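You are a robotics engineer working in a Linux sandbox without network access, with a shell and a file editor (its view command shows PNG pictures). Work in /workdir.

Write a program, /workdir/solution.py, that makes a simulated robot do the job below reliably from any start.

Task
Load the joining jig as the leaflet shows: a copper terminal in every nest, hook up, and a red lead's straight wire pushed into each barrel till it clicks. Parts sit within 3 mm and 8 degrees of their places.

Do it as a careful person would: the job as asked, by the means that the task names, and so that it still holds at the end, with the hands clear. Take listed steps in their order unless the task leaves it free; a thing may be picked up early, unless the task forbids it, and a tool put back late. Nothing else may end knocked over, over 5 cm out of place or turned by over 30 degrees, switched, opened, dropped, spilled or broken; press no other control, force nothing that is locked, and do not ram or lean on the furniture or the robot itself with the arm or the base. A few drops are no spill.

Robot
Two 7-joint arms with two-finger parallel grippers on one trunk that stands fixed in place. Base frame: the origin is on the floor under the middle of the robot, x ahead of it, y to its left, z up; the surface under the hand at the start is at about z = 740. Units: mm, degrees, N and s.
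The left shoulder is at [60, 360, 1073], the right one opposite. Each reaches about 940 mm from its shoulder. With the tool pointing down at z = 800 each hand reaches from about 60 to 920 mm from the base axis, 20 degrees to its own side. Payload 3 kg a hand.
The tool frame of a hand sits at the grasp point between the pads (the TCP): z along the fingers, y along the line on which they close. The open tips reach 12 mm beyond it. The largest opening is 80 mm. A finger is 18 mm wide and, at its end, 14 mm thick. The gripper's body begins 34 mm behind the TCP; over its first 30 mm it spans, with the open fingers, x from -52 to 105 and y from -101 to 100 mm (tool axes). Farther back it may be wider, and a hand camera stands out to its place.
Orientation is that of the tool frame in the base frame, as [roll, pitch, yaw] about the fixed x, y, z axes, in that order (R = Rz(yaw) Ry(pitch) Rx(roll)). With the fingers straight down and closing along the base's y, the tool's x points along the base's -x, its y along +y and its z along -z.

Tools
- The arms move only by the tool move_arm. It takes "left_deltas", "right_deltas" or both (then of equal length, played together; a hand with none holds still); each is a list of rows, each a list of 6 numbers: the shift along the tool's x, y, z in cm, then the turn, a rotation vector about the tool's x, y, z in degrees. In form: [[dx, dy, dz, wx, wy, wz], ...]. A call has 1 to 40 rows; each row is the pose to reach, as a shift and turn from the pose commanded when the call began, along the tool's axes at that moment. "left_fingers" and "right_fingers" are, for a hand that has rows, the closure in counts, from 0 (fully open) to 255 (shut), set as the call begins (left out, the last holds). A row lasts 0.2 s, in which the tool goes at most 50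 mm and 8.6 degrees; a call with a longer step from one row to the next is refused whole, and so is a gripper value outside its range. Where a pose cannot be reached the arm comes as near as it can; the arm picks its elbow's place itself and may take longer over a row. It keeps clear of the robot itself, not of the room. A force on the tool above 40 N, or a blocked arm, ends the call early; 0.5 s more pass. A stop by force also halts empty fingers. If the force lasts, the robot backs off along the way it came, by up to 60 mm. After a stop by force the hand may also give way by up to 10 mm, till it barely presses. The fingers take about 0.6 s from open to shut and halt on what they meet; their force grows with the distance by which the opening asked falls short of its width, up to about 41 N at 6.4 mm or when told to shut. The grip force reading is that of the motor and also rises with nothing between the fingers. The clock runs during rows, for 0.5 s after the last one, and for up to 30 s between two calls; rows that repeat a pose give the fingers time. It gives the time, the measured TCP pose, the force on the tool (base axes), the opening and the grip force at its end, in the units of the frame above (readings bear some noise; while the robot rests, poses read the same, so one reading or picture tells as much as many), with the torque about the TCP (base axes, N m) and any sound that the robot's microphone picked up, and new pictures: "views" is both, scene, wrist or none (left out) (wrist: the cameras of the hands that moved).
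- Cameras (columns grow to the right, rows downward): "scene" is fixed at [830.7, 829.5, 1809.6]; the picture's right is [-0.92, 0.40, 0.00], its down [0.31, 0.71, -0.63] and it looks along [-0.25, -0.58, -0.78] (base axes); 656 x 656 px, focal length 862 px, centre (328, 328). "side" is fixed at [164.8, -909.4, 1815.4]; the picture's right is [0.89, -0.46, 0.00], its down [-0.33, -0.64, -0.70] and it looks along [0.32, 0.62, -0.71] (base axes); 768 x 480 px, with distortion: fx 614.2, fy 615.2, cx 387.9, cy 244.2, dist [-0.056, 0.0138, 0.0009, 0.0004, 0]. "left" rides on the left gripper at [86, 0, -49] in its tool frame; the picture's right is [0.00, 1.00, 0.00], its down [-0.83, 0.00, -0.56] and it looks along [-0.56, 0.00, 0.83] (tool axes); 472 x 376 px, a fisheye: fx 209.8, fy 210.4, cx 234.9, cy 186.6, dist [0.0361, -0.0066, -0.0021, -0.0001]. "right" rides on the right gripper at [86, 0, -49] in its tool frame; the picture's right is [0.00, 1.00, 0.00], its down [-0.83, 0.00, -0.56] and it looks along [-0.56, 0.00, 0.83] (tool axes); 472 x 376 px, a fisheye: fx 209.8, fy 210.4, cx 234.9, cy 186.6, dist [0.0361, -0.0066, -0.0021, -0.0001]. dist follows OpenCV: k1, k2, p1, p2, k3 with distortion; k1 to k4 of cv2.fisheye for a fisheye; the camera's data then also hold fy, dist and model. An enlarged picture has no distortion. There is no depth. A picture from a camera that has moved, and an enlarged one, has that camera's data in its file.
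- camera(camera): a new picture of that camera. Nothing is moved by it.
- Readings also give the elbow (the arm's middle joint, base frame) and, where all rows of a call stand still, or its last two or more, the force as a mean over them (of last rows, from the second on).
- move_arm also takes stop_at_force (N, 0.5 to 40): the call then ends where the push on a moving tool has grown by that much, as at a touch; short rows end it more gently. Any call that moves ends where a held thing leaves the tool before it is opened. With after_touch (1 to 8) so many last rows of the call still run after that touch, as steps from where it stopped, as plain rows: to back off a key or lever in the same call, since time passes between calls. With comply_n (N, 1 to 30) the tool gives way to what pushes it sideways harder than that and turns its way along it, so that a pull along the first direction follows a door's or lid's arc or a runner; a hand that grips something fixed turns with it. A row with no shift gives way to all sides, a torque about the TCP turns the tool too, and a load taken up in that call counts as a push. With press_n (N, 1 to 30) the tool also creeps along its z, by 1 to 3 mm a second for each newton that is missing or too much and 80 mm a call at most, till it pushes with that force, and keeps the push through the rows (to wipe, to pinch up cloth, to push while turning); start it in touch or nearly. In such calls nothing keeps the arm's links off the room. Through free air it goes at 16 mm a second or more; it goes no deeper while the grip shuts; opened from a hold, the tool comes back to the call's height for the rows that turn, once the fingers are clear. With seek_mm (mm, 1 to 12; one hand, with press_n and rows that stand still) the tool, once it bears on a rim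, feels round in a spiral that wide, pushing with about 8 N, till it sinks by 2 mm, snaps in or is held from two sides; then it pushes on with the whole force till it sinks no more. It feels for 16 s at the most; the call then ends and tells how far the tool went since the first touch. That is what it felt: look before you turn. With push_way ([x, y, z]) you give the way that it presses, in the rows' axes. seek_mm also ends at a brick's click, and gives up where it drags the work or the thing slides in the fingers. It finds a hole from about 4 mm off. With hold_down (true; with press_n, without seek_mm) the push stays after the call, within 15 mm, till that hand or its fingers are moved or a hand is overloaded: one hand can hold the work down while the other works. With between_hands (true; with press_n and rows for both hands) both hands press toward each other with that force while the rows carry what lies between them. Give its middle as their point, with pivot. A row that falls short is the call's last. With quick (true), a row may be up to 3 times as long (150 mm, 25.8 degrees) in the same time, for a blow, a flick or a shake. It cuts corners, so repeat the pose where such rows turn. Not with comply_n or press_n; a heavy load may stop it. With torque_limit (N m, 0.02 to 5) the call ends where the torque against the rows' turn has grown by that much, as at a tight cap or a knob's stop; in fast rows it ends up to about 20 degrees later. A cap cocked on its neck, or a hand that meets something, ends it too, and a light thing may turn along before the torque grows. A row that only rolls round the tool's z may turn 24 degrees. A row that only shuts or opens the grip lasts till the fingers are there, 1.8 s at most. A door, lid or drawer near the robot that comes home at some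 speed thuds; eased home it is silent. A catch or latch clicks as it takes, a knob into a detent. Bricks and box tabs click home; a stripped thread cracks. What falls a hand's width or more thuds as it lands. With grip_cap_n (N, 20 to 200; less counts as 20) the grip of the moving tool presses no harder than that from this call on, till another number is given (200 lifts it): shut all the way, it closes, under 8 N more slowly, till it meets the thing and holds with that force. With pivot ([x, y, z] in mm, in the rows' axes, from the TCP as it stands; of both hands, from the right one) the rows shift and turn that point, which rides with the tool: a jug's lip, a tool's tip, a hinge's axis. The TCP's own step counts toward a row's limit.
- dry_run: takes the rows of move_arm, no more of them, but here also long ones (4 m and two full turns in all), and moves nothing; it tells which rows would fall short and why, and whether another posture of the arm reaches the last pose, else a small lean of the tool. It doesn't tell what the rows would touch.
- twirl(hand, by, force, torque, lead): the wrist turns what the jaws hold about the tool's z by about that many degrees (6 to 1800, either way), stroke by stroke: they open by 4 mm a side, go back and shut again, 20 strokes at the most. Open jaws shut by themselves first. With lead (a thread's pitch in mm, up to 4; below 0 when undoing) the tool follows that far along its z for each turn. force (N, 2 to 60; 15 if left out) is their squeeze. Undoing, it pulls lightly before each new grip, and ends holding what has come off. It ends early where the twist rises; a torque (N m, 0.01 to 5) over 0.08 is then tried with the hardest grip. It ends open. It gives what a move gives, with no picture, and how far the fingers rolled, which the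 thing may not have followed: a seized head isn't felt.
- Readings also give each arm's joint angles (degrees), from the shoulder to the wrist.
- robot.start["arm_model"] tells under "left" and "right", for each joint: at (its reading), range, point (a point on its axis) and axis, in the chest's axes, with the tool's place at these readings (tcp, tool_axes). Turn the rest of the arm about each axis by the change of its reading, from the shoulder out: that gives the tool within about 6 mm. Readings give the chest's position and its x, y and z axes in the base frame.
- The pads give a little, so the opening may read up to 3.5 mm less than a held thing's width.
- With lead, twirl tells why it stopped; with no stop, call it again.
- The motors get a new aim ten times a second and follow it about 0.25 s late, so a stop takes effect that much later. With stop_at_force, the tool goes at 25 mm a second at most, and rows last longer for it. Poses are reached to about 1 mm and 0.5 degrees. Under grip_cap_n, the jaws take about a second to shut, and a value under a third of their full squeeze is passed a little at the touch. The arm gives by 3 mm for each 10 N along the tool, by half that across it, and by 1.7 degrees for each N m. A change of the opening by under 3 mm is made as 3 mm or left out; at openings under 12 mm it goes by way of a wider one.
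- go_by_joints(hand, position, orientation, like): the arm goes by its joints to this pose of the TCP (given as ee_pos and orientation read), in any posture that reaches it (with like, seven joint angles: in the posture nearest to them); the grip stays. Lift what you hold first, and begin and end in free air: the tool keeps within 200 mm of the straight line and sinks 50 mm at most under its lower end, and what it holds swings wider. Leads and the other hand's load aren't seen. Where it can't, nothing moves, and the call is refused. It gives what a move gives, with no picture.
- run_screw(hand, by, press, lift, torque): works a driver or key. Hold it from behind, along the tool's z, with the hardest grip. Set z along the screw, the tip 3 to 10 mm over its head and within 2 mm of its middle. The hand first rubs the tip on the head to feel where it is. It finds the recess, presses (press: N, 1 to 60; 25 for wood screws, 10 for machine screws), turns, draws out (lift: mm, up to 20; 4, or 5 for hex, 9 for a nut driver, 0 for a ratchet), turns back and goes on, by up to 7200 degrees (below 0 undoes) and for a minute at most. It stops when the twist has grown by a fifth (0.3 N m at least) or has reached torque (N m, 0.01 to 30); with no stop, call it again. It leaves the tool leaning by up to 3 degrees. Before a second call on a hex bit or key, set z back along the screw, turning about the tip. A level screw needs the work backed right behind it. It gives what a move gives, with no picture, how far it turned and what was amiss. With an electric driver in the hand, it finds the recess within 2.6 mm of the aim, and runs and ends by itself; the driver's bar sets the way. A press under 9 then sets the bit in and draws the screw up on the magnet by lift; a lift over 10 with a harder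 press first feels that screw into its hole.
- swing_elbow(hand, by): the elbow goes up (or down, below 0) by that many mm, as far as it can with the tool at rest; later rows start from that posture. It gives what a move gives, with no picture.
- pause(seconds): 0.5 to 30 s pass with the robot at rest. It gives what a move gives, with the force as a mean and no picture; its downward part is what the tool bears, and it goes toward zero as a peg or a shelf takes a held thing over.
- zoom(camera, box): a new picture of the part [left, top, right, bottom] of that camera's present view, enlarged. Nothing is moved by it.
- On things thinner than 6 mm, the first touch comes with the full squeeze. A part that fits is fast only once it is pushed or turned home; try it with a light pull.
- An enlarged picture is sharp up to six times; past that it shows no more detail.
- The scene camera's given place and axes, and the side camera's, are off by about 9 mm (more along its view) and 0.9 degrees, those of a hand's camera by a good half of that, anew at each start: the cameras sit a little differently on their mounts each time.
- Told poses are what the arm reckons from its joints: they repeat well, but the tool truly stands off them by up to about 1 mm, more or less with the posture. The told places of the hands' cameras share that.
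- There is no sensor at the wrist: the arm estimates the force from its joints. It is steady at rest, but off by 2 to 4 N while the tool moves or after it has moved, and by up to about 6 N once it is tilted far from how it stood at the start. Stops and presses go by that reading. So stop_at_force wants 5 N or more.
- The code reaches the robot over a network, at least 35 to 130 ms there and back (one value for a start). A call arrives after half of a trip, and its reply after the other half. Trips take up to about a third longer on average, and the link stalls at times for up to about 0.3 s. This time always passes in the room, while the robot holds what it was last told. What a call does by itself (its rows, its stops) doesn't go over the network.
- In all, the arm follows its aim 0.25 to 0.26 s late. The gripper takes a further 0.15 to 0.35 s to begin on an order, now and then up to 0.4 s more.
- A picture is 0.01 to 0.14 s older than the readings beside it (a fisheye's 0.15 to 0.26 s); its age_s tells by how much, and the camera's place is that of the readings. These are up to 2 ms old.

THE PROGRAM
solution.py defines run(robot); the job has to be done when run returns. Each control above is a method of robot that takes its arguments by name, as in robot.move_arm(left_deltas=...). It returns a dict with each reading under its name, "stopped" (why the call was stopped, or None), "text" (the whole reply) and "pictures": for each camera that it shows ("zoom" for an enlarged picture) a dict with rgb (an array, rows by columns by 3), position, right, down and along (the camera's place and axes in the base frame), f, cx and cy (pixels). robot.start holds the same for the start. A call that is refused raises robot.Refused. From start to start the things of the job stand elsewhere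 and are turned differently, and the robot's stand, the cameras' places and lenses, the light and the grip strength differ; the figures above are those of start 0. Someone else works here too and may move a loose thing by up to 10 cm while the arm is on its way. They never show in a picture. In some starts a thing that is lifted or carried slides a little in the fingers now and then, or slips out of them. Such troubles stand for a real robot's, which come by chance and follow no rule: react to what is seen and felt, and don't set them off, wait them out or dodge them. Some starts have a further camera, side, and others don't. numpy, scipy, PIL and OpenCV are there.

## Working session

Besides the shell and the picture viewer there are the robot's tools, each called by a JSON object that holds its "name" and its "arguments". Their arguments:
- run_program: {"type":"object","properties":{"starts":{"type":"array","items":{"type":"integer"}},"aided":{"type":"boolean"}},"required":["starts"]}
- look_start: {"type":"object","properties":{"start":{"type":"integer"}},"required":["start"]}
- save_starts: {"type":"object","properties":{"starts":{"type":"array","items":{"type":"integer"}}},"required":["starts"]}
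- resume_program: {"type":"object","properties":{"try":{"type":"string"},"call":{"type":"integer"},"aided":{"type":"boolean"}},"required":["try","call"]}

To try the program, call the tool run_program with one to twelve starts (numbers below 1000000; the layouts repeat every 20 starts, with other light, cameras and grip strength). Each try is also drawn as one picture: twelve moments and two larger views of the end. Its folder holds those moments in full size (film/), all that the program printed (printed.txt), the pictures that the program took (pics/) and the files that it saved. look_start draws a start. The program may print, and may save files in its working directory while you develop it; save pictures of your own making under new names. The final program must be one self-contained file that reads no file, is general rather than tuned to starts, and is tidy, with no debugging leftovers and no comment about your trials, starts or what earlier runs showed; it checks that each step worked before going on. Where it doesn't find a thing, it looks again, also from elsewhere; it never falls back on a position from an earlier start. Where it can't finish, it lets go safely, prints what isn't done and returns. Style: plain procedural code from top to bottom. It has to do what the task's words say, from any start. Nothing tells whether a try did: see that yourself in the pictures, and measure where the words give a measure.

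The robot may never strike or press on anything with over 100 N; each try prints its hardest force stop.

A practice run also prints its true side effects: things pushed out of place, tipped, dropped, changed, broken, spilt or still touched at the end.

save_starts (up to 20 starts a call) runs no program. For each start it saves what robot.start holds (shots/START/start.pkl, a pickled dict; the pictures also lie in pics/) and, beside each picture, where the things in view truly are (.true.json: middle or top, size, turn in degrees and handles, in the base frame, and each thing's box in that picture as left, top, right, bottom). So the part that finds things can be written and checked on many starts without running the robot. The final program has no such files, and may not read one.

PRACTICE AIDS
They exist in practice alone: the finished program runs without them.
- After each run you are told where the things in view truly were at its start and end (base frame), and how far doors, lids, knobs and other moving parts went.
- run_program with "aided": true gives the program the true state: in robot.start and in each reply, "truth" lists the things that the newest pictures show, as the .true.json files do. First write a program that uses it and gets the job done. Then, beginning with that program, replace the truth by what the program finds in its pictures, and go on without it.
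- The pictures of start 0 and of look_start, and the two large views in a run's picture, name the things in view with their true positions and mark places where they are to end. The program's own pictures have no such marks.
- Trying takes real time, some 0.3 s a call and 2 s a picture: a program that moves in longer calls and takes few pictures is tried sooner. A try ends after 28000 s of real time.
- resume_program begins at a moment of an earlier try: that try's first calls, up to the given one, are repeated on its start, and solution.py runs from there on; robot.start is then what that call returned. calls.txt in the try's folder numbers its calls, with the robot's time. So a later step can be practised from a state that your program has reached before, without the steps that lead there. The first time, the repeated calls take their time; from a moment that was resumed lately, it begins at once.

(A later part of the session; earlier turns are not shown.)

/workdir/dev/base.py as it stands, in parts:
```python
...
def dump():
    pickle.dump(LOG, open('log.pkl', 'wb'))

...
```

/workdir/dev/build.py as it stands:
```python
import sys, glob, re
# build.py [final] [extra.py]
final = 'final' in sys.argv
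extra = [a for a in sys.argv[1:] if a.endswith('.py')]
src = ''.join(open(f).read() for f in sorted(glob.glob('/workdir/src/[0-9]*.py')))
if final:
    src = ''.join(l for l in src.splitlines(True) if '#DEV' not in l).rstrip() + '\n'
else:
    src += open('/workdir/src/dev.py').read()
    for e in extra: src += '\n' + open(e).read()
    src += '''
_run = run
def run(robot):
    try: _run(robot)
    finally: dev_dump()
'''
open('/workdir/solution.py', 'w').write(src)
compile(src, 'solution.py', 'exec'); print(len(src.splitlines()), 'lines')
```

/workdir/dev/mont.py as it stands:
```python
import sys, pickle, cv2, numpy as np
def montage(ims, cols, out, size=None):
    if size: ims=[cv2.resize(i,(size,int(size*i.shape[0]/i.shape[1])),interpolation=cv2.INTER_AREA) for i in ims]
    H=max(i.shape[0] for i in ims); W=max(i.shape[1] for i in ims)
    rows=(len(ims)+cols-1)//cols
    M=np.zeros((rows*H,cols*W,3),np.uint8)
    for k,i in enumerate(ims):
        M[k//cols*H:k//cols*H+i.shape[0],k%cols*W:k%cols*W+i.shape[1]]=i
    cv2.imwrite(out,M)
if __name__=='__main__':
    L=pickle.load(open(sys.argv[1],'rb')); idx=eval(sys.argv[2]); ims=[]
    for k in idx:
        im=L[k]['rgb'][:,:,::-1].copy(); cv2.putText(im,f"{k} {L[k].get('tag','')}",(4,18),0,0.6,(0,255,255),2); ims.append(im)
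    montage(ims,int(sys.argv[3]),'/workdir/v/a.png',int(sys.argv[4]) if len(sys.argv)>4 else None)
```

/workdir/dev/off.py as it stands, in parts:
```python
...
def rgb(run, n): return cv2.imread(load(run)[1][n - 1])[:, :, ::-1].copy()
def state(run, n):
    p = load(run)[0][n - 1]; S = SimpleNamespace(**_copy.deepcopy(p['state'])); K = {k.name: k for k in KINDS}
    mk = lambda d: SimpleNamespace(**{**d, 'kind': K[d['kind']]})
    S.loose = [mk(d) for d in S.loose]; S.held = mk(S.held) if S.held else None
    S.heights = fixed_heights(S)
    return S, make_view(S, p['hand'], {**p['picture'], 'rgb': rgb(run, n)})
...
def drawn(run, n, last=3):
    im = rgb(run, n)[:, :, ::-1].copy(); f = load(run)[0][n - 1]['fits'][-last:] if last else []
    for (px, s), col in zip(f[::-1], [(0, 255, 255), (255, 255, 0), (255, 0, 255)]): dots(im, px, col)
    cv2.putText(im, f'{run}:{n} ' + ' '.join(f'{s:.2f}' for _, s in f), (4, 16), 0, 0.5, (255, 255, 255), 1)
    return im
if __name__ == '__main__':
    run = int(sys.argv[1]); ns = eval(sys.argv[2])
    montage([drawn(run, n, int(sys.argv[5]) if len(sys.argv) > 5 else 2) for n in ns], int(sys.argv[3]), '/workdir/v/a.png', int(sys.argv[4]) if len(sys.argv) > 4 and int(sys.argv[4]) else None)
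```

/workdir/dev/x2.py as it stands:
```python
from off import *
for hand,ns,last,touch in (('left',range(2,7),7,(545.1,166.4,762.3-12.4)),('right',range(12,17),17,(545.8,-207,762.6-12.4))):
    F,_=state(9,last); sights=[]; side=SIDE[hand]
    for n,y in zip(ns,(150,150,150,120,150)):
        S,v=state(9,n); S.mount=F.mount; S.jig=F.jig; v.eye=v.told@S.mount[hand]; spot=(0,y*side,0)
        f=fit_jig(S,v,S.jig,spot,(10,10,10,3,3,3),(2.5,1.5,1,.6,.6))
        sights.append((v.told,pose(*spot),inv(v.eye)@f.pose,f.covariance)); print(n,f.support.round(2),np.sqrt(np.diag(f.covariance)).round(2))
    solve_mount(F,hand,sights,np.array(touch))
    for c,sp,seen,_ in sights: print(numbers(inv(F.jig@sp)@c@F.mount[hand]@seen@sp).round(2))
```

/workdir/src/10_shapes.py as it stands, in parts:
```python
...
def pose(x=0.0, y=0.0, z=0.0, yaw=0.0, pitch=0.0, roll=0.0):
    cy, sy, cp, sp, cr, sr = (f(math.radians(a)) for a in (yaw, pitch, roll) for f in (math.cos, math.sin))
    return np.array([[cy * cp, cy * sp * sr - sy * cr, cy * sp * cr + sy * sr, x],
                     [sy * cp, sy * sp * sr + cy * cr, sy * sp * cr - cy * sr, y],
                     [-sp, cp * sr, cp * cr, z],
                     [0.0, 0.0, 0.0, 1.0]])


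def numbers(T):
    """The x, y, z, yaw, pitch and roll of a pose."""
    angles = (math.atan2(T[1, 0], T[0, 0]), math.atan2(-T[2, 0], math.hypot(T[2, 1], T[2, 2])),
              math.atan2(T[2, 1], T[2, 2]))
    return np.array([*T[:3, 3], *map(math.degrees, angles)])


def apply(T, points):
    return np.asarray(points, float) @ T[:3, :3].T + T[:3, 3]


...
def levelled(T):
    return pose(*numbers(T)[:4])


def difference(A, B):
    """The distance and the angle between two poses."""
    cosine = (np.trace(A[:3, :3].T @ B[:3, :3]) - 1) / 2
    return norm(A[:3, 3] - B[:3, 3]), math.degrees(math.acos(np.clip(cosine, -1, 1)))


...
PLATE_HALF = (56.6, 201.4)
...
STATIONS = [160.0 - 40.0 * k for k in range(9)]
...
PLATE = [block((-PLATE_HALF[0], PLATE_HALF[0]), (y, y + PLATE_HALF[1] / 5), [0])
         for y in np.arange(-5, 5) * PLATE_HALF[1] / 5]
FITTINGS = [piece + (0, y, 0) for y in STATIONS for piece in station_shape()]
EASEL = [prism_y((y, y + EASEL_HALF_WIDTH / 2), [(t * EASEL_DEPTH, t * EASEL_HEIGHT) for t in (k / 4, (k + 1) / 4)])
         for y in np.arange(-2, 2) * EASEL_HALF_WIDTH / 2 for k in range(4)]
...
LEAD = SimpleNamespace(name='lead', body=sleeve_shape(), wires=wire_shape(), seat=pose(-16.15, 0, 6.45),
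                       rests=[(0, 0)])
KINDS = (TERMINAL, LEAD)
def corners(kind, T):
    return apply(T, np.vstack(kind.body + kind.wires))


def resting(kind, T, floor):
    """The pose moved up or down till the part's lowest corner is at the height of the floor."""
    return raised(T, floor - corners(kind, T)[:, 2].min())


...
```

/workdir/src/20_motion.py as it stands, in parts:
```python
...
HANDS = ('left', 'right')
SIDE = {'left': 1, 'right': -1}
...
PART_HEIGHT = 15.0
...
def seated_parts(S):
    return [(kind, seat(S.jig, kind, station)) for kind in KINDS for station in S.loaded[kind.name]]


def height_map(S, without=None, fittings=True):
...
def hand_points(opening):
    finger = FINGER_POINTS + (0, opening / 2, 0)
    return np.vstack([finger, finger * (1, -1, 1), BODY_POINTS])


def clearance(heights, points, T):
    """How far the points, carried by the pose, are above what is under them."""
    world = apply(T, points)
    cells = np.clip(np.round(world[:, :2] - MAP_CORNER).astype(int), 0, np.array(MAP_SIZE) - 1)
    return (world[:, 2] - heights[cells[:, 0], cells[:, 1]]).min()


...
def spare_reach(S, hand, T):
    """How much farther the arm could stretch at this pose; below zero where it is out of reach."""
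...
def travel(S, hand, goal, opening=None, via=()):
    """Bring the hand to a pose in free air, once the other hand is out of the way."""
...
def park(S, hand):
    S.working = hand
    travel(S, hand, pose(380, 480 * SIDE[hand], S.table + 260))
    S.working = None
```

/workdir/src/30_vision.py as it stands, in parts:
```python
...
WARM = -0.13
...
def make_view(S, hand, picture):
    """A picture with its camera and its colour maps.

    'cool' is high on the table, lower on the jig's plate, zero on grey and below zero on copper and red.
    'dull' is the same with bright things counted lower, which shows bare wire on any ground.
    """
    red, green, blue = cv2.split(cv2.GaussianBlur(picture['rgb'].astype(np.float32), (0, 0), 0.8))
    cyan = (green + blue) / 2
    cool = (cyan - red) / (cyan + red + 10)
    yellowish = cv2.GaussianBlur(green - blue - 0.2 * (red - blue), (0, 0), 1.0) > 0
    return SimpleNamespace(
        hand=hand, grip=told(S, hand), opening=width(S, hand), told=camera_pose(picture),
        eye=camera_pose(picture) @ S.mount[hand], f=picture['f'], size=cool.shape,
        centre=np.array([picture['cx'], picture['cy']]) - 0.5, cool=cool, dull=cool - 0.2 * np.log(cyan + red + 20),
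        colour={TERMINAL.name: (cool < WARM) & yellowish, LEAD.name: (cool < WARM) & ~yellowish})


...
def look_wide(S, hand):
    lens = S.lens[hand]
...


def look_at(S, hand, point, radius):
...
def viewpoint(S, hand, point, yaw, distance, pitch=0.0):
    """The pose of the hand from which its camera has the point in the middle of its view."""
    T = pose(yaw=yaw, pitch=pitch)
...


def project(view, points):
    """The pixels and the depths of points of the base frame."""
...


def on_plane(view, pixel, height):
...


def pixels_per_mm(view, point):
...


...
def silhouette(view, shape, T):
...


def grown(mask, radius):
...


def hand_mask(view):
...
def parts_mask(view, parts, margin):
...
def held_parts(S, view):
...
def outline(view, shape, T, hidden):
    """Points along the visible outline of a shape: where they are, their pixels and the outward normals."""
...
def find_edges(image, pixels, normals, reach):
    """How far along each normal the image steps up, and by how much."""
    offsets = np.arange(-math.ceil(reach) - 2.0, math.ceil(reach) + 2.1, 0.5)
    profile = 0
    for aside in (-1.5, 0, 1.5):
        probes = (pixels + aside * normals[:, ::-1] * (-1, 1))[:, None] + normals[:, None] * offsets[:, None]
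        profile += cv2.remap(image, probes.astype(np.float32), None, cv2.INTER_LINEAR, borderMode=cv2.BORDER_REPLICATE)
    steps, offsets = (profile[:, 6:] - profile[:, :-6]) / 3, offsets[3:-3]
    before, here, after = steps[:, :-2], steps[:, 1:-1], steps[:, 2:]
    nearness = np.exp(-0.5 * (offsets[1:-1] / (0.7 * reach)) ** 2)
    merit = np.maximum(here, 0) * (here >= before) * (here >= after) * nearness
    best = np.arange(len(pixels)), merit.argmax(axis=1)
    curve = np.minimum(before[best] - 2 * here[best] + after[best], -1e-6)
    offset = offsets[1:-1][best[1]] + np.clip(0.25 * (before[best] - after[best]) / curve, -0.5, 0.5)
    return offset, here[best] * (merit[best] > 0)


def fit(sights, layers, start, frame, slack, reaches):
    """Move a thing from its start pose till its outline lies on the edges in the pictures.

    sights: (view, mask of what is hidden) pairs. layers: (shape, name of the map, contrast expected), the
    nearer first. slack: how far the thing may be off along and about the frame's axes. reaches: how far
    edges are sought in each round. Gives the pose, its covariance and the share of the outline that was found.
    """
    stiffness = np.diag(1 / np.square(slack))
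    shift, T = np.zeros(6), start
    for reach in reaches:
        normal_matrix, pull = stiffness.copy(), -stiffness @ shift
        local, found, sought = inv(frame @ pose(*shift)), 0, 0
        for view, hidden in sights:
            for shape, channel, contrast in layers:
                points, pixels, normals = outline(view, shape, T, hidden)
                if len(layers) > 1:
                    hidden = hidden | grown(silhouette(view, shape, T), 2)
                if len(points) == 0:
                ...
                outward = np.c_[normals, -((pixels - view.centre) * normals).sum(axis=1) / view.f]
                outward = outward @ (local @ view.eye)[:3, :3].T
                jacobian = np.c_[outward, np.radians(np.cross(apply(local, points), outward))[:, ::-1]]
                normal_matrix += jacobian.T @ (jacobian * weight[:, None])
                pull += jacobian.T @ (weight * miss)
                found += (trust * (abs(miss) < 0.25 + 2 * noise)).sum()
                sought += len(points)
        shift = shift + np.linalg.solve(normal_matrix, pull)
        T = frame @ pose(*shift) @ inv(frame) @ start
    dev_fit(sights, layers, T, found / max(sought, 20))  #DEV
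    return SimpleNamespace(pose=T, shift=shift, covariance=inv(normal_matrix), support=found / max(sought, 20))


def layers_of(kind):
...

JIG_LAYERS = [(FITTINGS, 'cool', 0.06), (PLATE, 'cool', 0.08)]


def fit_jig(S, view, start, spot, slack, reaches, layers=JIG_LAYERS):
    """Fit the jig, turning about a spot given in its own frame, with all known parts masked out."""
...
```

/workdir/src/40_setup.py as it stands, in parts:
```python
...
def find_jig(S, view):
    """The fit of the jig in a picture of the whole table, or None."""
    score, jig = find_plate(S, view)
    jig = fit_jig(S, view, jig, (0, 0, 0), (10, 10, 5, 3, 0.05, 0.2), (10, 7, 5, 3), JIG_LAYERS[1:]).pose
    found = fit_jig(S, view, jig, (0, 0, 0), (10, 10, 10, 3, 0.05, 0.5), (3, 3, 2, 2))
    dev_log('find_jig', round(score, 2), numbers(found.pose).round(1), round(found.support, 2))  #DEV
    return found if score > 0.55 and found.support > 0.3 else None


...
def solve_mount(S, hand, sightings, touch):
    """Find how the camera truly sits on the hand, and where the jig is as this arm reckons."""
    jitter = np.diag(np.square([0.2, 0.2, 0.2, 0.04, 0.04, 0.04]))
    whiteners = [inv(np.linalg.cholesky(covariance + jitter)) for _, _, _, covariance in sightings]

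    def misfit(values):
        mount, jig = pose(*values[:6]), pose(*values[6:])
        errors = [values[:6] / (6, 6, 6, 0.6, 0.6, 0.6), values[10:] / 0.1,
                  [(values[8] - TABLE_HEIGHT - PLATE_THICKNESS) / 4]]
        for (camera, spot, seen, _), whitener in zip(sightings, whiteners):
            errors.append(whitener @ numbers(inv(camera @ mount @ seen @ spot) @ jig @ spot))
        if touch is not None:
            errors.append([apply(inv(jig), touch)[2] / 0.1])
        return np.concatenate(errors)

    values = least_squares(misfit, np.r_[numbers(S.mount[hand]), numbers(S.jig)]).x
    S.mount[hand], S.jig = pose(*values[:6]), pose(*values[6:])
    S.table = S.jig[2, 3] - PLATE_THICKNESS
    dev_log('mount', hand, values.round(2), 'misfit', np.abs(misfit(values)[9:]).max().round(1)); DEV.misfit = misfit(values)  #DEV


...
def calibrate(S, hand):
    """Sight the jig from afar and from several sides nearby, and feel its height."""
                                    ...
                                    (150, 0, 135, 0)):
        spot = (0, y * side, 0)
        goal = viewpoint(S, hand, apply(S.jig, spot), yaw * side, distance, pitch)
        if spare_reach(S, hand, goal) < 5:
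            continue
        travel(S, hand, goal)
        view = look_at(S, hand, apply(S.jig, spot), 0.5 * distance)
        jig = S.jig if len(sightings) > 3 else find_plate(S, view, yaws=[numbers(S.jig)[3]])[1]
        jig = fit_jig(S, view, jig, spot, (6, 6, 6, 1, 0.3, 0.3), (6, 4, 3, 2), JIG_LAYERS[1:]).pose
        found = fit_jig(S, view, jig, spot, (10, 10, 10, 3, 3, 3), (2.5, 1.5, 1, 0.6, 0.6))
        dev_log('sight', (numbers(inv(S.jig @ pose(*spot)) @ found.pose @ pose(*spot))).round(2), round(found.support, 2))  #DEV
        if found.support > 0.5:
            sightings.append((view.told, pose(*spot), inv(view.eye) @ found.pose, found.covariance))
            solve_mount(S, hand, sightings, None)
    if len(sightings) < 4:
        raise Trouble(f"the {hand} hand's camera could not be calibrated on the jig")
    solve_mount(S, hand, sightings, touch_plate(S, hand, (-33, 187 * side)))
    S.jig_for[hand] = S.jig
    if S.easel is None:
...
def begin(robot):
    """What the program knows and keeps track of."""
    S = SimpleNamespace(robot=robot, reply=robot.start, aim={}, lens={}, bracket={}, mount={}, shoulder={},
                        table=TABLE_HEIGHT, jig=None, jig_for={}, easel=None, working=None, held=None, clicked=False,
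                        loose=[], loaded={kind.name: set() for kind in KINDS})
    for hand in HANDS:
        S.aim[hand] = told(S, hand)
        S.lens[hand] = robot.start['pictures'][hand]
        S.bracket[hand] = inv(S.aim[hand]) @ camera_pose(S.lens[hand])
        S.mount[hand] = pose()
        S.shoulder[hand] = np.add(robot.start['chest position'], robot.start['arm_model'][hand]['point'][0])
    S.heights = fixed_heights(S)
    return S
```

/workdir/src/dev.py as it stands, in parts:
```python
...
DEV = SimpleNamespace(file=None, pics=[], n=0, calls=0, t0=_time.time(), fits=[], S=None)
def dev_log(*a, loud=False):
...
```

```bash
cd /workdir && python3 - <<'EOF'
p='src/30_vision.py'; s=open(p).read()
s=s.replace('''    red, green, blue = cv2.split(cv2.GaussianBlur(picture['rgb'].astype(np.float32), (0, 0), 0.8))
''','''    rgb = cv2.GaussianBlur(picture['rgb'].astype(np.float32), (0, 0), 0.8)
    red, green, blue = cv2.split(rgb)
''')
s=s.replace("f=picture['f'], size=cool.shape,","f=picture['f'], size=cool.shape, rgb=rgb,")
s=s.replace('''    """How far along each normal the image steps up, and by how much."""''','''    """How far along each normal a map steps up, or a colour picture changes, and by how much."""''')
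s=s.replace('''    steps, offsets = (profile[:, 6:] - profile[:, :-6]) / 3, offsets[3:-3]
''','''    if image.ndim == 3:
        steps, offsets = norm(profile[:, 4:] - profile[:, :-4], axis=2) / 3, offsets[2:-2]
    else:
        steps, offsets = (profile[:, 6:] - profile[:, :-6]) / 3, offsets[3:-3]
''')
s=s.replace('''JIG_LAYERS = [(FITTINGS, 'cool', 0.06), (PLATE, 'cool', 0.08)]
''','''JIG_LAYERS = [(FITTINGS, 'cool', 0.06), (PLATE, 'cool', 0.08)]
JIG_EDGES = [(FITTINGS, 'rgb', 14.0), (PLATE, 'rgb', 14.0)]
''')
open(p,'w').write(s)
p='dev/x2.py'; s=open(p).read()
s=s.replace("(2.5,1.5,1,.6,.6))","(2.5,1.5,1)); f=fit_jig(S,v,f.pose,spot,(3,3,3,1,1,1),(.6,.5,.4,.4),JIG_EDGES)")
open(p,'w').write(s)
EOF
cd dev && python3 x2.py
```

```text
2 0.95 [0.06 0.03 0.1  0.04 0.08 0.07]
3 0.87 [0.04 0.07 0.1  0.04 0.06 0.03]
4 0.96 [0.05 0.04 0.08 0.05 0.09 0.08]
5 0.9 [0.09 0.03 0.06 0.04 0.05 0.04]
6 0.95 [0.05 0.02 0.07 0.04 0.08 0.08]
mount left [  2.56  -2.49  -8.27   0.45   0.31   0.39 577.75 -19.74 749.72  -0.08  -0.11   0.07] misfit 4.8
[-0.12  0.18 -0.46 -0.   -0.06  0.06]
[-0.26 -0.36  1.02  0.03  0.08  0.02]
[ 0.3  -0.46  0.1  -0.05  0.01 -0.23]
[-0.17  0.18 -0.32 -0.01 -0.09  0.02]
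[ 0.28  0.45 -0.29  0.01 -0.07  0.13]
12 0.94 [0.07 0.03 0.11 0.04 0.09 0.08]
13 0.85 [0.05 0.07 0.1  0.03 0.07 0.03]
14 0.96 [0.05 0.04 0.08 0.04 0.09 0.07]
15 0.89 [0.09 0.03 0.06 0.04 0.05 0.04]
16 0.95 [0.05 0.02 0.06 0.04 0.07 0.07]
mount right [  0.41  -3.42  -7.62   0.37   0.28   0.46 577.94 -19.86 750.09   0.14  -0.12  -0.04] misfit 2.5
[-0.07  0.5   0.41  0.01 -0.05 -0.  ]
[ 0.13 -0.03 -0.39  0.05  0.17 -0.01]
[-0.02 -0.06 -0.11  0.15  0.05  0.21]
[-0.35 -0.29 -0.03 -0.12 -0.11 -0.06]
[ 0.33 -0.06  0.05 -0.1  -0.13 -0.14]
```

```bash
cd /workdir && python3 - <<'EOF'
p='src/30_vision.py'; s=open(p).read()
old=s[s.index("JIG_LAYERS = "):]
new='''PLATE_BY_COLOUR = [(PLATE, 'cool', 0.08)]
JIG_BY_COLOUR = [(FITTINGS, 'cool', 0.06)] + PLATE_BY_COLOUR
JIG_BY_EDGES = [(FITTINGS, 'rgb', 14.0), (PLATE, 'rgb', 14.0)]


def fit_jig(S, view, start, spot, slack, *stages):
    """Fit the jig in stages of (layers, reaches), turning about a spot in its own frame, with parts masked out."""
    parts = seated_parts(S) + held_parts(S, view) + [(part.kind, part.pose) for part in S.loose]
    hidden = hand_mask(view) | parts_mask(view, parts, 1.2) | grown(view.cool < WARM, 2)
    found = SimpleNamespace(shift=np.zeros(6))
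    for layers, reaches in stages:
        found = fit([(view, hidden)], layers, start, start @ pose(*spot), slack, reaches, found.shift)
    return found

'''
s=s.replace(old,new)
s=s.replace("def fit(sights, layers, start, frame, slack, reaches):","def fit(sights, layers, start, frame, slack, reaches, shift=np.zeros(6)):")
s=s.replace("    shift, T = np.zeros(6), start\n","    T = frame @ pose(*shift) @ inv(frame) @ start\n")
s=s.replace("""    yellowish = cv2.GaussianBlur(green - blue - 0.2 * (red - blue), (0, 0), 1.0) > 0
""","""    yellowish = cv2.GaussianBlur((green - blue - 0.19 * (red - blue)) * np.maximum(WARM - cool, 0), (0, 0), 3.0) > 0
""")
open(p,'w').write(s)
p='src/40_setup.py'; s=open(p).read()
s=s.replace('''    jig = fit_jig(S, view, jig, (0, 0, 0), (10, 10, 5, 3, 0.05, 0.2), (10, 7, 5, 3), JIG_LAYERS[1:]).pose
    found = fit_jig(S, view, jig, (0, 0, 0), (10, 10, 10, 3, 0.05, 0.5), (3, 3, 2, 2))
''','''    found = fit_jig(S, view, jig, (0, 0, 0), (10, 10, 8, 3, 0.05, 0.5),
                    (PLATE_BY_COLOUR, (10, 7, 5, 3)), (JIG_BY_COLOUR, (3, 3, 2, 2)))
''')
s=s.replace('''        jig = fit_jig(S, view, jig, spot, (6, 6, 6, 1, 0.3, 0.3), (6, 4, 3, 2), JIG_LAYERS[1:]).pose
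        found = fit_jig(S, view, jig, spot, (10, 10, 10, 3, 3, 3), (2.5, 1.5, 1, 0.6, 0.6))
''','''        found = fit_jig(S, view, jig, spot, (8, 8, 8, 1.5, 1.5, 1.5), (PLATE_BY_COLOUR, (6, 4, 3, 2)),
                        (JIG_BY_COLOUR, (2.5, 1.5, 1)), (JIG_BY_EDGES, (0.6, 0.5, 0.4)))
''')
s=s.replace("[0.2, 0.2, 0.2, 0.04, 0.04, 0.04]","[0.3, 0.3, 0.4, 0.08, 0.1, 0.1]")
s=s.replace("values[10:] / 0.1,","values[10:] / 0.06,")
s=s.replace("loose=[], loaded=","loose=[], unknown=[], lost=0, last_seen=None, loaded=")
open(p,'w').write(s)
EOF
cat > src/50_parts.py <<'EOF'

# ---------------------------------------------------------------- finding the parts

def over_jig(S, points, margin=0.0):
    local = apply(inv(S.jig), points)
    return bool(np.any((abs(local[..., 0]) < PLATE_HALF[0] + margin) & (abs(local[..., 1]) < PLATE_HALF[1] + margin)))


def on_jig(S, kind, T):
    return over_jig(S, corners(kind, T)) and T[2, 3] > S.table + 9


def obstructions(S, view, without=None):
    """The mask of all that may hide a part, or be taken for one."""
    others = [(part.kind, part.pose) for part in S.loose if part is not without]
    mask = hand_mask(view) | parts_mask(view, held_parts(S, view) + seated_parts(S) + others, 1.5)
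    if S.easel is not None:
        mask |= silhouette(view, EASEL, S.easel)
    return mask


def guesses(view, kind, hidden, spot, floor):
    """For each way of lying, the two poses near the spot whose silhouettes best match the part's colour."""
    pixel = project(view, spot)[0]
    shrink = 1.5 / pixels_per_mm(view, spot)
    small = SimpleNamespace(eye=view.eye, f=view.f * shrink, size=(90, 90), centre=(view.centre - pixel) * shrink + 45)
    evidence = (2 * view.colour[kind.name].astype(np.float32) - 1) * ~hidden
    patch = cv2.warpAffine(evidence, np.c_[shrink * np.eye(2), 75 - shrink * pixel], (150, 150))
    found = []
    for pitch, roll in kind.rests:
        lying = resting(kind, pose(*spot, 0, pitch, roll), floor)
        matches = []
        for yaw in range(0, 180 if kind.wires else 360, 9):
            T = pose(*lying[:3, 3], yaw, pitch, roll)
            scores = cv2.matchTemplate(patch, silhouette(small, kind.body, T).astype(np.float32), cv2.TM_CCORR)
            _, score, _, offset = cv2.minMaxLoc(scores)
            T[:3, 3] = on_plane(view, project(view, T[:3, 3])[0] + (np.array(offset) - 30) / shrink, T[2, 3])
            matches.append((score, T))
        matches.sort(key=lambda match: -match[0])
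        found.append(matches[0])
        found += [match for match in matches if difference(match[1], matches[0][1])[1] > 40][:1]
    top = max(score for score, _ in found)
    return [T for score, T in found if score > 0.7 * top > 0]


def overlap(sights, kind, T):
    """How well the part's silhouette and its colour coincide, from 0 to 1."""
    both = either = 0
    for view, hidden in sights:
        shown = silhouette(view, kind.body, T)
        near = grown(shown, 4 * pixels_per_mm(view, T[:3, 3])) & ~hidden
        both += (shown & view.colour[kind.name] & near).sum()
        either += ((shown | view.colour[kind.name]) & near).sum()
    return both / max(either, 1)


def wire_evidence(sights, T):
    """How much speaks for a lead's wires being where this pose has them."""
    total = 0.0
    for view, hidden in sights:
        _, pixels, normals = outline(view, LEAD.wires, T, hidden)
        if len(pixels):
            scale = pixels_per_mm(view, T[:3, 3])
            inner, outer = (cv2.remap(view.dull, (pixels + side * scale * normals)[None].astype(np.float32), None,
                                      cv2.INTER_LINEAR) for side in (-1.3, 1.3))
            total += (np.clip((outer - inner) / 0.2, -0.5, 1) - 0.3).sum() / scale
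    return total


def with_wires(sights, T):
    """Of the poses that a sleeve's outline leaves open, the one that puts its wire and tail right."""
    sights = [(view, hidden | grown(silhouette(view, LEAD.body, T), 2)) for view, hidden in sights]
    options = [T @ pose(yaw=flip, roll=roll) for flip in (0, 180) for roll in range(-220, 41, 10)]
    return max(options, key=lambda option: wire_evidence(sights, option))


def refine(S, sights, kind, T, layers=None):
    """Fit a part that lies on the table or, with more freedom, on the jig."""
    roll = 10 if kind.wires and layers is None else 0.5
    slack = (5, 5, 4, 15, 12, 25) if on_jig(S, kind, T) else (5, 5, 0.15, 15, 0.3, roll)
    return fit(sights, layers or layers_of(kind), T, levelled(T), slack, (3, 2, 1.5, 1, 0.7, 0.5))


def recognise(S, views, spot):
    """The part that the pictures show at the spot, or None."""
    sights = [(view, obstructions(S, view)) for view in views]
    floors = {S.table} | ({S.jig[2, 3] + 3} if over_jig(S, spot, 25) else set())
    best = (0.55, None, None)
    for kind, floor, (view, hidden) in product(KINDS, floors, sights):
        middle = on_plane(views[0], project(views[0], spot)[0], floor + 6)
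        if not over_jig(S, middle, -3 if floor == S.table else 8) == (floor > S.table):
            continue
        for guess in guesses(view, kind, hidden, middle, floor):
            T = refine(S, sights, kind, guess, layers_of(kind)[:1]).pose
            score = overlap(sights, kind, T) + 0.03 * (abs(numbers(T)[5]) < 20)
            if score > best[0]:
                best = (score, kind, T)
    score, kind, T = best
    if kind is None:
        return None
    found = refine(S, sights, kind, with_wires(sights, T) if kind.wires else T)
    dev_log('recognise', kind.name, numbers(found.pose).round(1), round(score, 2), round(found.support, 2))  #DEV
    return SimpleNamespace(kind=kind, pose=found.pose, tries=0)


def in_picture(view, points):
    pixels, depths = project(view, points)
    return depths.min() > 8 and ((pixels > 0) & (pixels < view.size[::-1])).all()


def is_gone(view, hidden, kind, T):
    """Whether the picture shows the place of a part, without the part."""
    shown = silhouette(view, kind.body, T)
    visible = shown & ~hidden
    return (in_picture(view, apply(T, np.vstack(kind.body))) and visible.sum() > 0.7 * shown.sum()
            and (visible & (view.cool < WARM)).sum() < 0.5 * visible.sum())


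def strangers(S, view):
    """Forget the loose parts that are gone from the picture, and give the spots that show unlisted ones."""
    hidden = hand_mask(view) | parts_mask(view, held_parts(S, view), 3)
    if S.easel is not None:
        hidden |= grown(silhouette(view, EASEL, S.easel), 3)
    for part in [part for part in S.loose if is_gone(view, hidden, part.kind, part.pose)]:
        dev_log('gone', part.kind.name, numbers(part.pose).round(1))  #DEV
        forget(S, part)
    listed = parts_mask(view, seated_parts(S) + [(part.kind, part.pose) for part in S.loose], 3)
    count, labels, stats, middles = cv2.connectedComponentsWithStats(((view.cool < WARM) & ~hidden & ~listed).astype(np.uint8))
    spots = []
    for k in range(1, count):
        spot = on_plane(view, middles[k], S.table + 6)
        scale = pixels_per_mm(view, spot)
        if stats[k, 4] < 90 * scale ** 2 or stats[k, 2:4].max() > 130 * scale or norm(spot[:2]) > 1150:
            continue
        ring = grown(labels == k, 12 * scale) & (view.cool > WARM) & ~hidden
        on_ground = over_jig(S, spot, 15) or (view.cool[ring] > 0.15).sum() > 0.6 * ring.sum()
        if on_ground and all(norm(spot - other) > 20 for other in S.unknown):
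            spots.append(spot)
    return spots


def forget(S, part):
    S.loose = [other for other in S.loose if other is not part]
    S.last_seen = part.pose[:3, 3]


def viewpoints(S, hand, spot, yaws, distances):
    """For each yaw, a free pose within reach that shows the spot, if there is one."""
    heights, points = np.maximum(height_map(S), S.table + PART_HEIGHT), hand_points(80)
    for yaw in yaws:
        for distance, pitch in product(distances, (0, -15, -28)):
            T = viewpoint(S, hand, spot, yaw, distance, pitch)
            if spare_reach(S, hand, T) > 10 and clearance(heights, points, T) > 12:
                yield T
                break


def examine(S, hand, spot):
    """Look closely at a spot from two sides and list the part that lies there."""
    yaws = [yaw * SIDE[hand] for yaw in (-55, 15, -100, 55)]
    views = []
    for T in list(viewpoints(S, hand, spot, yaws, (190, 250, 330)))[:2]:
        travel(S, hand, T, opening=80)
        views.append(look_at(S, hand, spot, 55))
        blobs = [other for other in strangers(S, views[0]) if norm(other - spot) < 35]
        spot = min(blobs, key=lambda other: norm(other - spot), default=spot)
        if not blobs:
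            return
    part = recognise(S, views, spot) if views else None
    if part is None:
        dev_log('unknown', spot.round(1))  #DEV
        S.unknown.append(spot)
    else:
        S.loose.append(part)


def missing(S):
    """How many of the parts that the job needs are neither in the jig nor known to lie somewhere."""
    return sum(max(len(STATIONS) - len(S.loaded[kind.name]) - sum(part.kind is kind for part in S.loose), 0)
               for kind in KINDS)


def scan(S, hand, closely):
    """List the parts in the hand camera's wide view. Upright ones need no close look, unless it is asked for."""
    wide = look_wide(S, hand)
    doubtful = []
    for spot in strangers(S, wide):
        if any(norm(part.pose[:3, 3] - spot) < 12 for part in S.loose):
            continue
        part = None if closely else recognise(S, [look_at(S, hand, spot, 55)], spot)
        if part is not None and is_upright(S, part):
            S.loose.append(part)
        else:
            doubtful.append(spot)
    for spot in doubtful:
        examine(S, hand, spot)
    for spot in strangers(S, wide):
        examine(S, hand, spot)


def is_upright(S, part, tolerance=20):
    return abs(numbers(part.pose)[5]) < tolerance and not on_jig(S, part.kind, part.pose)


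def survey(S, closely):
    """Look over the table, beginning where a part was last seen, till no part is missing."""
    S.unknown = []
    places = [(570, -290), (780, -270), (570, 290), (780, 270), (570, 0), (780, 0),
              (570, 520), (800, 520), (570, -520), (800, -520), (930, 330), (930, -330)]
    if S.last_seen is not None:
        places = sorted(places + [tuple(S.last_seen[:2])], key=lambda place: math.dist(place, S.last_seen[:2]))
    for yaw, (x, y) in product((0, -50), places):
        if missing(S) <= S.lost:
            break
        for hand in sorted(HANDS, key=lambda hand: -y * SIDE[hand] - 100 * (hand == S.working)):
            spot = np.array([max(x, 470), y, S.table])
            T = next(viewpoints(S, hand, spot, [yaw * SIDE[hand]], (330, 400)), None)
            if T is not None:
                travel(S, hand, T, opening=80)
                scan(S, hand, closely)
                break
    S.lost, S.last_seen = missing(S), None
    dev_log('surveyed', len(S.loose), 'loose, lost', S.lost)  #DEV

EOF
cat > dev/t2.py <<'EOF'
def run(robot):
    S = begin(robot)
    park(S, 'right')
    for hand in HANDS:
        calibrate(S, hand)
    survey(S, False)
    dev_log(S.lost, len(S.loose), numbers(S.easel).round(0), loud=True)
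    _pickle.dump([(p.kind.name, p.pose) for p in S.loose], open('parts.pkl', 'wb'))
    look_wide(S, S.working)
EOF
python3 dev/build.py dev/t2.py
```

```text
999 lines
```

{"name": "run_program", "arguments": {"starts": [1,17]}}

```text
start 1: the program ran to its end; ended at 116 s after 91 calls; force stops 0; side effects: none; picture: runs/010_start1/film.png
truly, at the start (base frame, mm): large copper terminal middle [553.0, 181.0, 747.0], turned -116.0 degrees; large copper terminal middle [642.0, 237.0, 747.0], turned -112.0 degrees; large copper terminal middle [651.0, 337.0, 747.0], turned -105.0 degrees; large copper terminal middle [742.0, 233.0, 747.0], turned -76.0 degrees; large copper terminal middle [742.0, 301.0, 747.0], turned -79.0 degrees; large copper terminal middle [626.0, 281.0, 747.0], turned -59.0 degrees; large copper terminal middle [831.0, 207.0, 747.0], turned -95.0 degrees; large copper terminal middle [902.0, 169.0, 747.0], turned -38.0 degrees; large copper terminal middle [788.0, 380.0, 747.0], turned -104.0 degrees; thick red lead middle [507.0, -144.0, 746.0], turned -58.0 degrees; thick red lead middle [637.0, -268.0, 746.0], turned -102.0 degrees; thick red lead middle [519.0, -298.0, 746.0], turned -59.0 degrees; thick red lead middle [841.0, -180.0, 746.0], turned -100.0 degrees; thick red lead middle [610.0, -370.0, 746.0], turned -63.0 degrees; thick red lead middle [691.0, -398.0, 746.0], turned -83.0 degrees; thick red lead middle [721.0, -277.0, 746.0], turned -51.0 degrees
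truly, at the end (base frame, mm): large copper terminal middle [553.0, 181.0, 747.0], turned -116.0 degrees; large copper terminal middle [642.0, 237.0, 747.0], turned -112.0 degrees; large copper terminal middle [651.0, 337.0, 747.0], turned -105.0 degrees; large copper terminal middle [742.0, 233.0, 747.0], turned -76.0 degrees; large copper terminal middle [742.0, 301.0, 747.0], turned -79.0 degrees; large copper terminal middle [626.0, 281.0, 747.0], turned -59.0 degrees; large copper terminal middle [831.0, 207.0, 747.0], turned -95.0 degrees; large copper terminal middle [902.0, 169.0, 747.0], turned -38.0 degrees; large copper terminal middle [788.0, 380.0, 747.0], turned -104.0 degrees; thick red lead middle [507.0, -144.0, 746.0], turned -58.0 degrees; thick red lead middle [637.0, -268.0, 746.0], turned -102.0 degrees; thick red lead middle [519.0, -298.0, 746.0], turned -59.0 degrees; thick red lead middle [841.0, -180.0, 746.0], turned -100.0 degrees; thick red lead middle [610.0, -370.0, 746.0], turned -63.0 degrees; thick red lead middle [691.0, -398.0, 746.0], turned -83.0 degrees; thick red lead middle [721.0, -277.0, 746.0], turned -51.0 degrees
0 18 [934. -96. 740.  -4.   0.   0.]
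real time 90 cpu 17 calls 91 pictures 46 clock 115.5

start 17: the program ran to its end; ended at 87 s after 74 calls; force stops 0; side effects: none; picture: runs/010_start17/film.png
truly, at the start (base frame, mm): large copper terminal middle [449.0, 192.0, 747.0], turned -61.0 degrees; large copper terminal middle [547.0, 296.0, 747.0], turned -132.0 degrees; large copper terminal middle [501.0, 349.0, 747.0], turned -49.0 degrees; large copper terminal middle [688.0, 171.0, 747.0], turned -105.0 degrees; large copper terminal middle [577.0, 228.0, 747.0], turned -77.0 degrees; large copper terminal middle [589.0, 342.0, 747.0], turned -87.0 degrees; large copper terminal middle [658.0, 228.0, 747.0], turned -120.0 degrees; large copper terminal middle [778.0, 167.0, 747.0], turned -71.0 degrees; large copper terminal middle [780.0, 228.0, 747.0], turned -87.0 degrees; thick red lead middle [476.0, -229.0, 746.0], turned -89.0 degrees; thick red lead middle [478.0, -289.0, 746.0], turned -75.0 degrees; thick red lead middle [506.0, -376.0, 746.0], turned -67.0 degrees; thick red lead middle [611.0, -277.0, 746.0], turned -93.0 degrees; thick red lead middle [588.0, -328.0, 746.0], turned -108.0 degrees; thick red lead middle [589.0, -434.0, 746.0], turned -69.0 degrees; thick red lead middle [811.0, -177.0, 746.0], turned -107.0 degrees
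truly, at the end (base frame, mm): large copper terminal middle [449.0, 192.0, 747.0], turned -61.0 degrees; large copper terminal middle [547.0, 296.0, 747.0], turned -132.0 degrees; large copper terminal middle [501.0, 349.0, 747.0], turned -49.0 degrees; large copper terminal middle [688.0, 171.0, 747.0], turned -105.0 degrees; large copper terminal middle [577.0, 228.0, 747.0], turned -77.0 degrees; large copper terminal middle [589.0, 342.0, 747.0], turned -87.0 degrees; large copper terminal middle [658.0, 228.0, 747.0], turned -120.0 degrees; large copper terminal middle [778.0, 167.0, 747.0], turned -71.0 degrees; large copper terminal middle [780.0, 228.0, 747.0], turned -87.0 degrees; thick red lead middle [476.0, -229.0, 746.0], turned -89.0 degrees; thick red lead middle [478.0, -289.0, 746.0], turned -75.0 degrees; thick red lead middle [506.0, -376.0, 746.0], turned -67.0 degrees; thick red lead middle [611.0, -277.0, 746.0], turned -93.0 degrees; thick red lead middle [588.0, -328.0, 746.0], turned -108.0 degrees; thick red lead middle [589.0, -434.0, 746.0], turned -69.0 degrees; thick red lead middle [811.0, -177.0, 746.0], turned -107.0 degrees
0 18 [824.  80. 740.  -2.   0.   0.]
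real time 70 cpu 13 calls 74 pictures 38 clock 83.0
```

```bash
cd /workdir && for r in runs/010* runs/011*; do grep -v '^  #' $r/log.txt | cut -c1-160; done
```

```text
find_jig 0.88 [671.1 -19.6 753.3  -0.1  -0.    0.6] 0.55
mount left [  0.01  -1.35   1.29  -0.11  -0.1    0.1  670.46 -20.61 750.83  -0.08   0.     0.  ] misfit 0.5
sight [ 4.44  1.33  0.15 -0.37  0.17 -0.07] 0.94
mount left [ -0.13  -3.05   2.3   -0.11   0.02  -0.1  673.87 -19.01 749.63  -0.35  -0.01   0.01] misfit 1.2
sight [ 4.07  3.83 -0.06  0.05  0.12  0.17] 0.86
mount left [ -0.87   0.55   4.58  -0.04   0.03  -0.19 678.32 -19.73 749.88  -0.39  -0.01   0.03] misfit 1.2
sight [-1.09  1.65 -0.7  -0.14  0.07 -0.27] 0.96
mount left [ -2.38  -0.54   4.42  -0.54   0.38  -0.28 678.94 -19.32 749.42   0.17  -0.02  -0.01] misfit 1.8
sight [-0.03 -0.05 -0.06  0.08 -0.22  0.02] 0.9
mount left [ -2.39  -0.52   4.6   -0.56   0.38  -0.23 679.05 -19.32 749.18   0.21  -0.03  -0.01] misfit 1.8
sight [ 0.29 -0.95  0.95 -0.04  0.13  0.21] 0.95
mount left [ -1.69  -0.58   4.49  -0.38   0.19  -0.26 678.42 -19.45 749.46  -0.05  -0.03  -0.  ] misfit 1.9
mount left [ -1.66  -0.37   4.2   -0.36   0.18  -0.26 678.35 -19.45 749.82  -0.07  -0.03  -0.  ] misfit 1.8
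find_easel 0.87 [934.  -96.  739.8  -4.5   0.    0. ]
find_jig 0.84 [665.7 -16.1 758.8  -0.3  -0.   -0.5] 0.41
mount right [ -0.    -3.45   3.32   0.09   0.08   0.25 664.11 -15.32 752.13  -0.3    0.    -0.  ] misfit 0.4
sight [ 7.04 -1.55  0.95  0.15  0.19  0.1 ] 0.91
mount right [  0.16  -5.67   6.    -0.18   0.06  -0.01 670.51 -16.67 750.17   0.08  -0.01  -0.01] misfit 2.2
sight [ 3.3  -9.11 -0.18  0.02  0.18 -0.29] 0.82
mount right [ -2.11   0.31   9.79  -0.23   0.01  -0.17 678.03 -19.17 750.57   0.1   -0.03  -0.05] misfit 2.0
sight [ 0.3  -0.74 -0.18  0.23 -0.05  0.26] 0.96
mount right [ -1.97  -0.25   9.69  -0.13  -0.1   -0.25 678.14 -19.57 750.51   0.03  -0.05  -0.02] misfit 2.1
sight [-0.63 -0.08 -0.1  -0.12 -0.25 -0.13] 0.88
mount right [ -1.78  -1.18  11.3    0.01  -0.15  -0.2  678.57 -19.6  748.56  -0.15  -0.06  -0.02] misfit 2.1
sight [ 0.58  0.02  0.   -0.06 -0.09 -0.2 ] 0.95
mount right [ -1.93  -1.48  11.59  -0.01  -0.11  -0.19 678.57 -19.6  748.12  -0.11  -0.07  -0.03] misfit 2.1
mount right [ -2.09  -0.34  10.02  -0.1   -0.05  -0.2  678.21 -19.58 750.08  -0.01  -0.07  -0.04] misfit 2.1
recognise lead [ 503.3 -144.1  746.5   31.9   -0.1    5.6] 0.9 0.76
recognise lead [ 515.4 -298.1  746.5   31.    -0.1   10.2] 0.65 0.94
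recognise lead [ 606.6 -370.4  746.5   26.8   -0.2    1.1] 0.82 0.97
recognise lead [ 634.4 -265.5  746.5  -12.3   -0.2   -4. ] 0.67 0.96
recognise lead [ 803.5 -422.9  746.5  -19.2   -0.2    0.1] 0.56 0.82
recognise lead [ 838.6 -177.9  746.5  -10.2   -0.2  -83.5] 0.95 0.83
recognise lead [ 687.4 -396.8  746.4    6.8   -0.1   -1.9] 0.77 0.81
recognise lead [ 717.3 -277.4  746.7   38.7   -0.3   -0.6] 0.82 0.95
recognise lead [ 796.7 -230.6  746.7   -8.2   -0.3  -11.2] 0.97 0.94
recognise lead [ 838.4 -177.4  746.7   -9.7   -0.1  -12.4] 0.88 0.92
recognise terminal [553.3 181.2 745.1 -26.4   0.    0.1] 0.91 0.98
recognise terminal [626.7 281.3 745.1  30.3  -0.   -0.1] 0.89 0.98
recognise terminal [642.2 236.7 745.1 -21.8  -0.1   0. ] 0.89 0.97
recognise terminal [651.6 337.  745.1 -14.4  -0.1   0.2] 0.87 0.98
recognise terminal [742.1 233.  745.1  14.1   0.   -0.1] 0.86 0.97
recognise terminal [741.8 300.2 745.1  10.6   0.1   0.1] 0.88 0.98
recognise terminal [788.2 379.4 745.1 -13.9   0.1  -0. ] 0.84 0.98
recognise terminal [830.7 207.  745.1  -5.1   0.1   0.2] 0.85 0.96
recognise terminal [901.1 168.9 745.1  51.5  -0.    0.1] 0.78 0.91
gone terminal [830.7 207.  745.1  -5.1   0.1   0.2]
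gone terminal [901.1 168.9 745.1  51.5  -0.    0.1]
recognise terminal [831.6 207.9 745.8  -4.8   0.1  -0.1] 0.88 0.89
recognise terminal [901.9 169.4 745.3  51.2  -0.   -0. ] 0.84 1.0
surveyed 18 loose, lost 0
0 18 [934. -96. 740.  -4.   0.   0.]
real time 90 cpu 17 calls 91 pictures 46 clock 115.5
find_jig 0.92 [574.6 -26.9 749.6  -0.2  -0.   -0.1] 0.64
mount left [  0.     0.17  -0.17   0.02   0.02  -0.01 574.61 -26.7  749.89  -0.17  -0.    -0.  ] misfit 0.1
sight [ 3.03  3.99 -2.89  0.11  0.24 -0.45] 0.93
mount left [ -0.01  -2.76  -2.74   0.43   0.39  -0.26 574.44 -21.49 748.1   -0.2   -0.     0.01] misfit 1.6
sight [0.59 3.35 0.39 0.05 0.08 0.18] 0.82
mount left [  1.14  -1.02  -1.47   0.41   0.44  -0.36 577.08 -20.15 748.38  -0.13  -0.01   0.04] misfit 1.5
sight [ 0.75  0.43 -0.4  -0.27  0.   -0.17] 0.96
mount left [  1.54  -1.35  -1.58   0.45   0.43  -0.43 576.95 -19.79 748.32  -0.25  -0.02   0.01] misfit 2.0
sight [ 0.36 -0.29  0.    0.07 -0.19  0.13] 0.89
mount left [  1.23  -0.9   -2.06   0.25   0.54  -0.38 577.56 -19.8  748.87  -0.02  -0.03   0.01] misfit 2.1
sight [-0.12  0.34 -0.67  0.08  0.13  0.14] 0.95
mount left [  1.1   -0.91  -2.08   0.19   0.57  -0.39 577.74 -19.76 748.75   0.07  -0.02   0.02] misfit 2.3
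mount left [  1.23  -0.29  -2.94   0.25   0.52  -0.4  577.49 -19.77 749.82  -0.01  -0.02   0.03] misfit 2.3
find_easel 0.81 [824.   80.  739.8  -1.5   0.    0. ]
find_jig 0.94 [580.4 -18.8 745.5   0.4  -0.    0.2] 0.7
mount right [ -0.     1.89  -1.82  -0.04  -0.04  -0.1  581.09 -19.17 748.84   0.42  -0.     0.  ] misfit 0.2
sight [ 0.51 -2.49 -2.86  0.    0.05  0.32] 0.94
mount right [  0.12  -0.22  -5.13  -0.22  -0.34  -0.14 578.19 -22.61 747.72   0.41   0.    -0.  ] misfit 0.9
sight [ 3.04  1.92 -0.45  0.19  0.27  0.54] 0.76
mount right [  3.12   0.78  -4.78  -0.47  -0.34   0.15 577.56 -19.65 747.27   0.7    0.08   0.02] misfit 1.9
sight [-1.08 -2.33 -0.08  0.03  0.2   0.47] 0.97
mount right [  5.05  -0.94  -4.95   0.19  -0.82  -0.03 578.66 -20.28 746.92  -0.1    0.06   0.09] misfit 2.8
sight [ 0.85  0.29  0.11 -0.14  0.05 -0.09] 0.89
mount right [  5.28   0.11  -6.55   0.37  -0.91  -0.05 579.25 -20.25 748.88  -0.32   0.07   0.1 ] misfit 2.9
sight [ 0.82 -0.15  0.2  -0.16  0.05 -0.32] 0.96
mount right [  5.11  -0.42  -6.11   0.35  -0.85  -0.07 579.33 -20.27 748.25  -0.3    0.07   0.08] misfit 3.4
mount right [  4.89   0.41  -7.27   0.26  -0.78  -0.07 578.97 -20.27 749.7   -0.18   0.07   0.08] misfit 3.5
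recognise lead [ 472.4 -226.5  746.1    0.7   -0.1  -12.2] 0.99 0.97
recognise lead [ 475.4 -287.7  746.1   14.3   -0.1   20.2] 0.99 0.96
recognise lead [ 502.6 -375.2  746.1   22.2   -0.1    1.1] 1.0 0.98
recognise lead [ 584.9 -432.8  746.1   21.    -0.1    6.9] 1.0 0.94
recognise lead [ 585.3 -325.2  746.1  -18.5   -0.3   -1.2] 0.98 0.97
recognise lead [ 608.3 -274.9  746.1   -2.8   -0.3   -2.7] 0.73 0.97
recognise lead [ 794.9 -344.4  746.1  -27.9   -0.2  -11.7] 0.96 0.89
recognise lead [ 806.7 -175.2  746.1  -16.7   -0.1  -76.6] 0.97 0.88
recognise lead [ 848.2 -253.2  746.1  -11.4   -0.1   -6.4] 0.94 0.93
recognise lead [ 475.1 -287.8  747.    14.5   -0.4    1.4] 0.96 0.96
recognise lead [ 809.1 -173.8  746.1  -17.1   -0.1    9.2] 0.82 0.55
recognise terminal [448.8 191.  744.7  28.8  -0.    0.1] 0.88 0.97
recognise terminal [500.8 348.5 744.7  41.1  -0.    0.2] 0.93 0.99
recognise terminal [546.8 295.6 744.7 -41.9   0.    0.1] 0.87 0.96
recognise terminal [576.5 227.5 744.7  13.   -0.1  -0.1] 0.91 1.0
recognise terminal [588.7 341.2 744.7   3.4  -0.   -0.1] 0.91 0.98
recognise terminal [657.7 227.9 744.7 -29.7  -0.2   0.1] 0.91 0.97
recognise terminal [687.8 170.7 744.7 -15.5  -0.1   0.1] 0.9 0.98
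recognise terminal [777.5 166.8 744.7  18.9  -0.1  -0. ] 0.88 0.89
recognise terminal [779.3 226.9 744.7   2.6  -0.    0.1] 0.89 0.98
surveyed 18 loose, lost 0
0 18 [824.  80. 740.  -2.   0.   0.]
real time 70 cpu 13 calls 74 pictures 38 clock 83.0grep: runs/011*/log.txt: No such file or directory
```

```bash
cd /workdir && sed -i 's|^def folder(run):.*|def folder(run): a = str(run).split("_"); return sorted(glob.glob(f"/workdir/runs/{int(a[0]):03d}_start" + (a[1] if len(a) > 1 else "*")))[0]|; s|run = int(sys.argv\[1\])|run = sys.argv[1]|' dev/off.py && grep -B1 -E '^(recognise|gone)' runs/010_start1/log.txt | grep -E 'picture' | tr '\n' ' ' && cat > dev/x3.py <<'EOF'
from off import *
run=sys.argv[1]; ims=[]
for n in eval(sys.argv[2]):
    S,v=state(run,n); im=rgb(run,n)[:,:,::-1].copy(); ims.append(drawn(run,n,1))
    im[v.colour['terminal']]=(0,255,255); im[v.colour['lead']]=(255,0,255); ims.append(im)
montage(ims,int(sys.argv[3]),'/workdir/v/a.png')
EOF
cd dev && python3 x3.py 10_1 "(13,15,17,18,19,37)" 4
```

```text
  #44 picture 14   #45 picture 15   #46 picture 16   #47 picture 17   #51 picture 21   #52 picture 22   #56 picture 24   #60 picture 26   #64 picture 28   #68 picture 30   #74 picture 33   #75 picture 34   #76 picture 35   #77 picture 36   #78 picture 37   #79 picture 38   #80 picture 39   #81 picture 40   #82 picture 41   #86 picture 43   #90 picture 45 
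```

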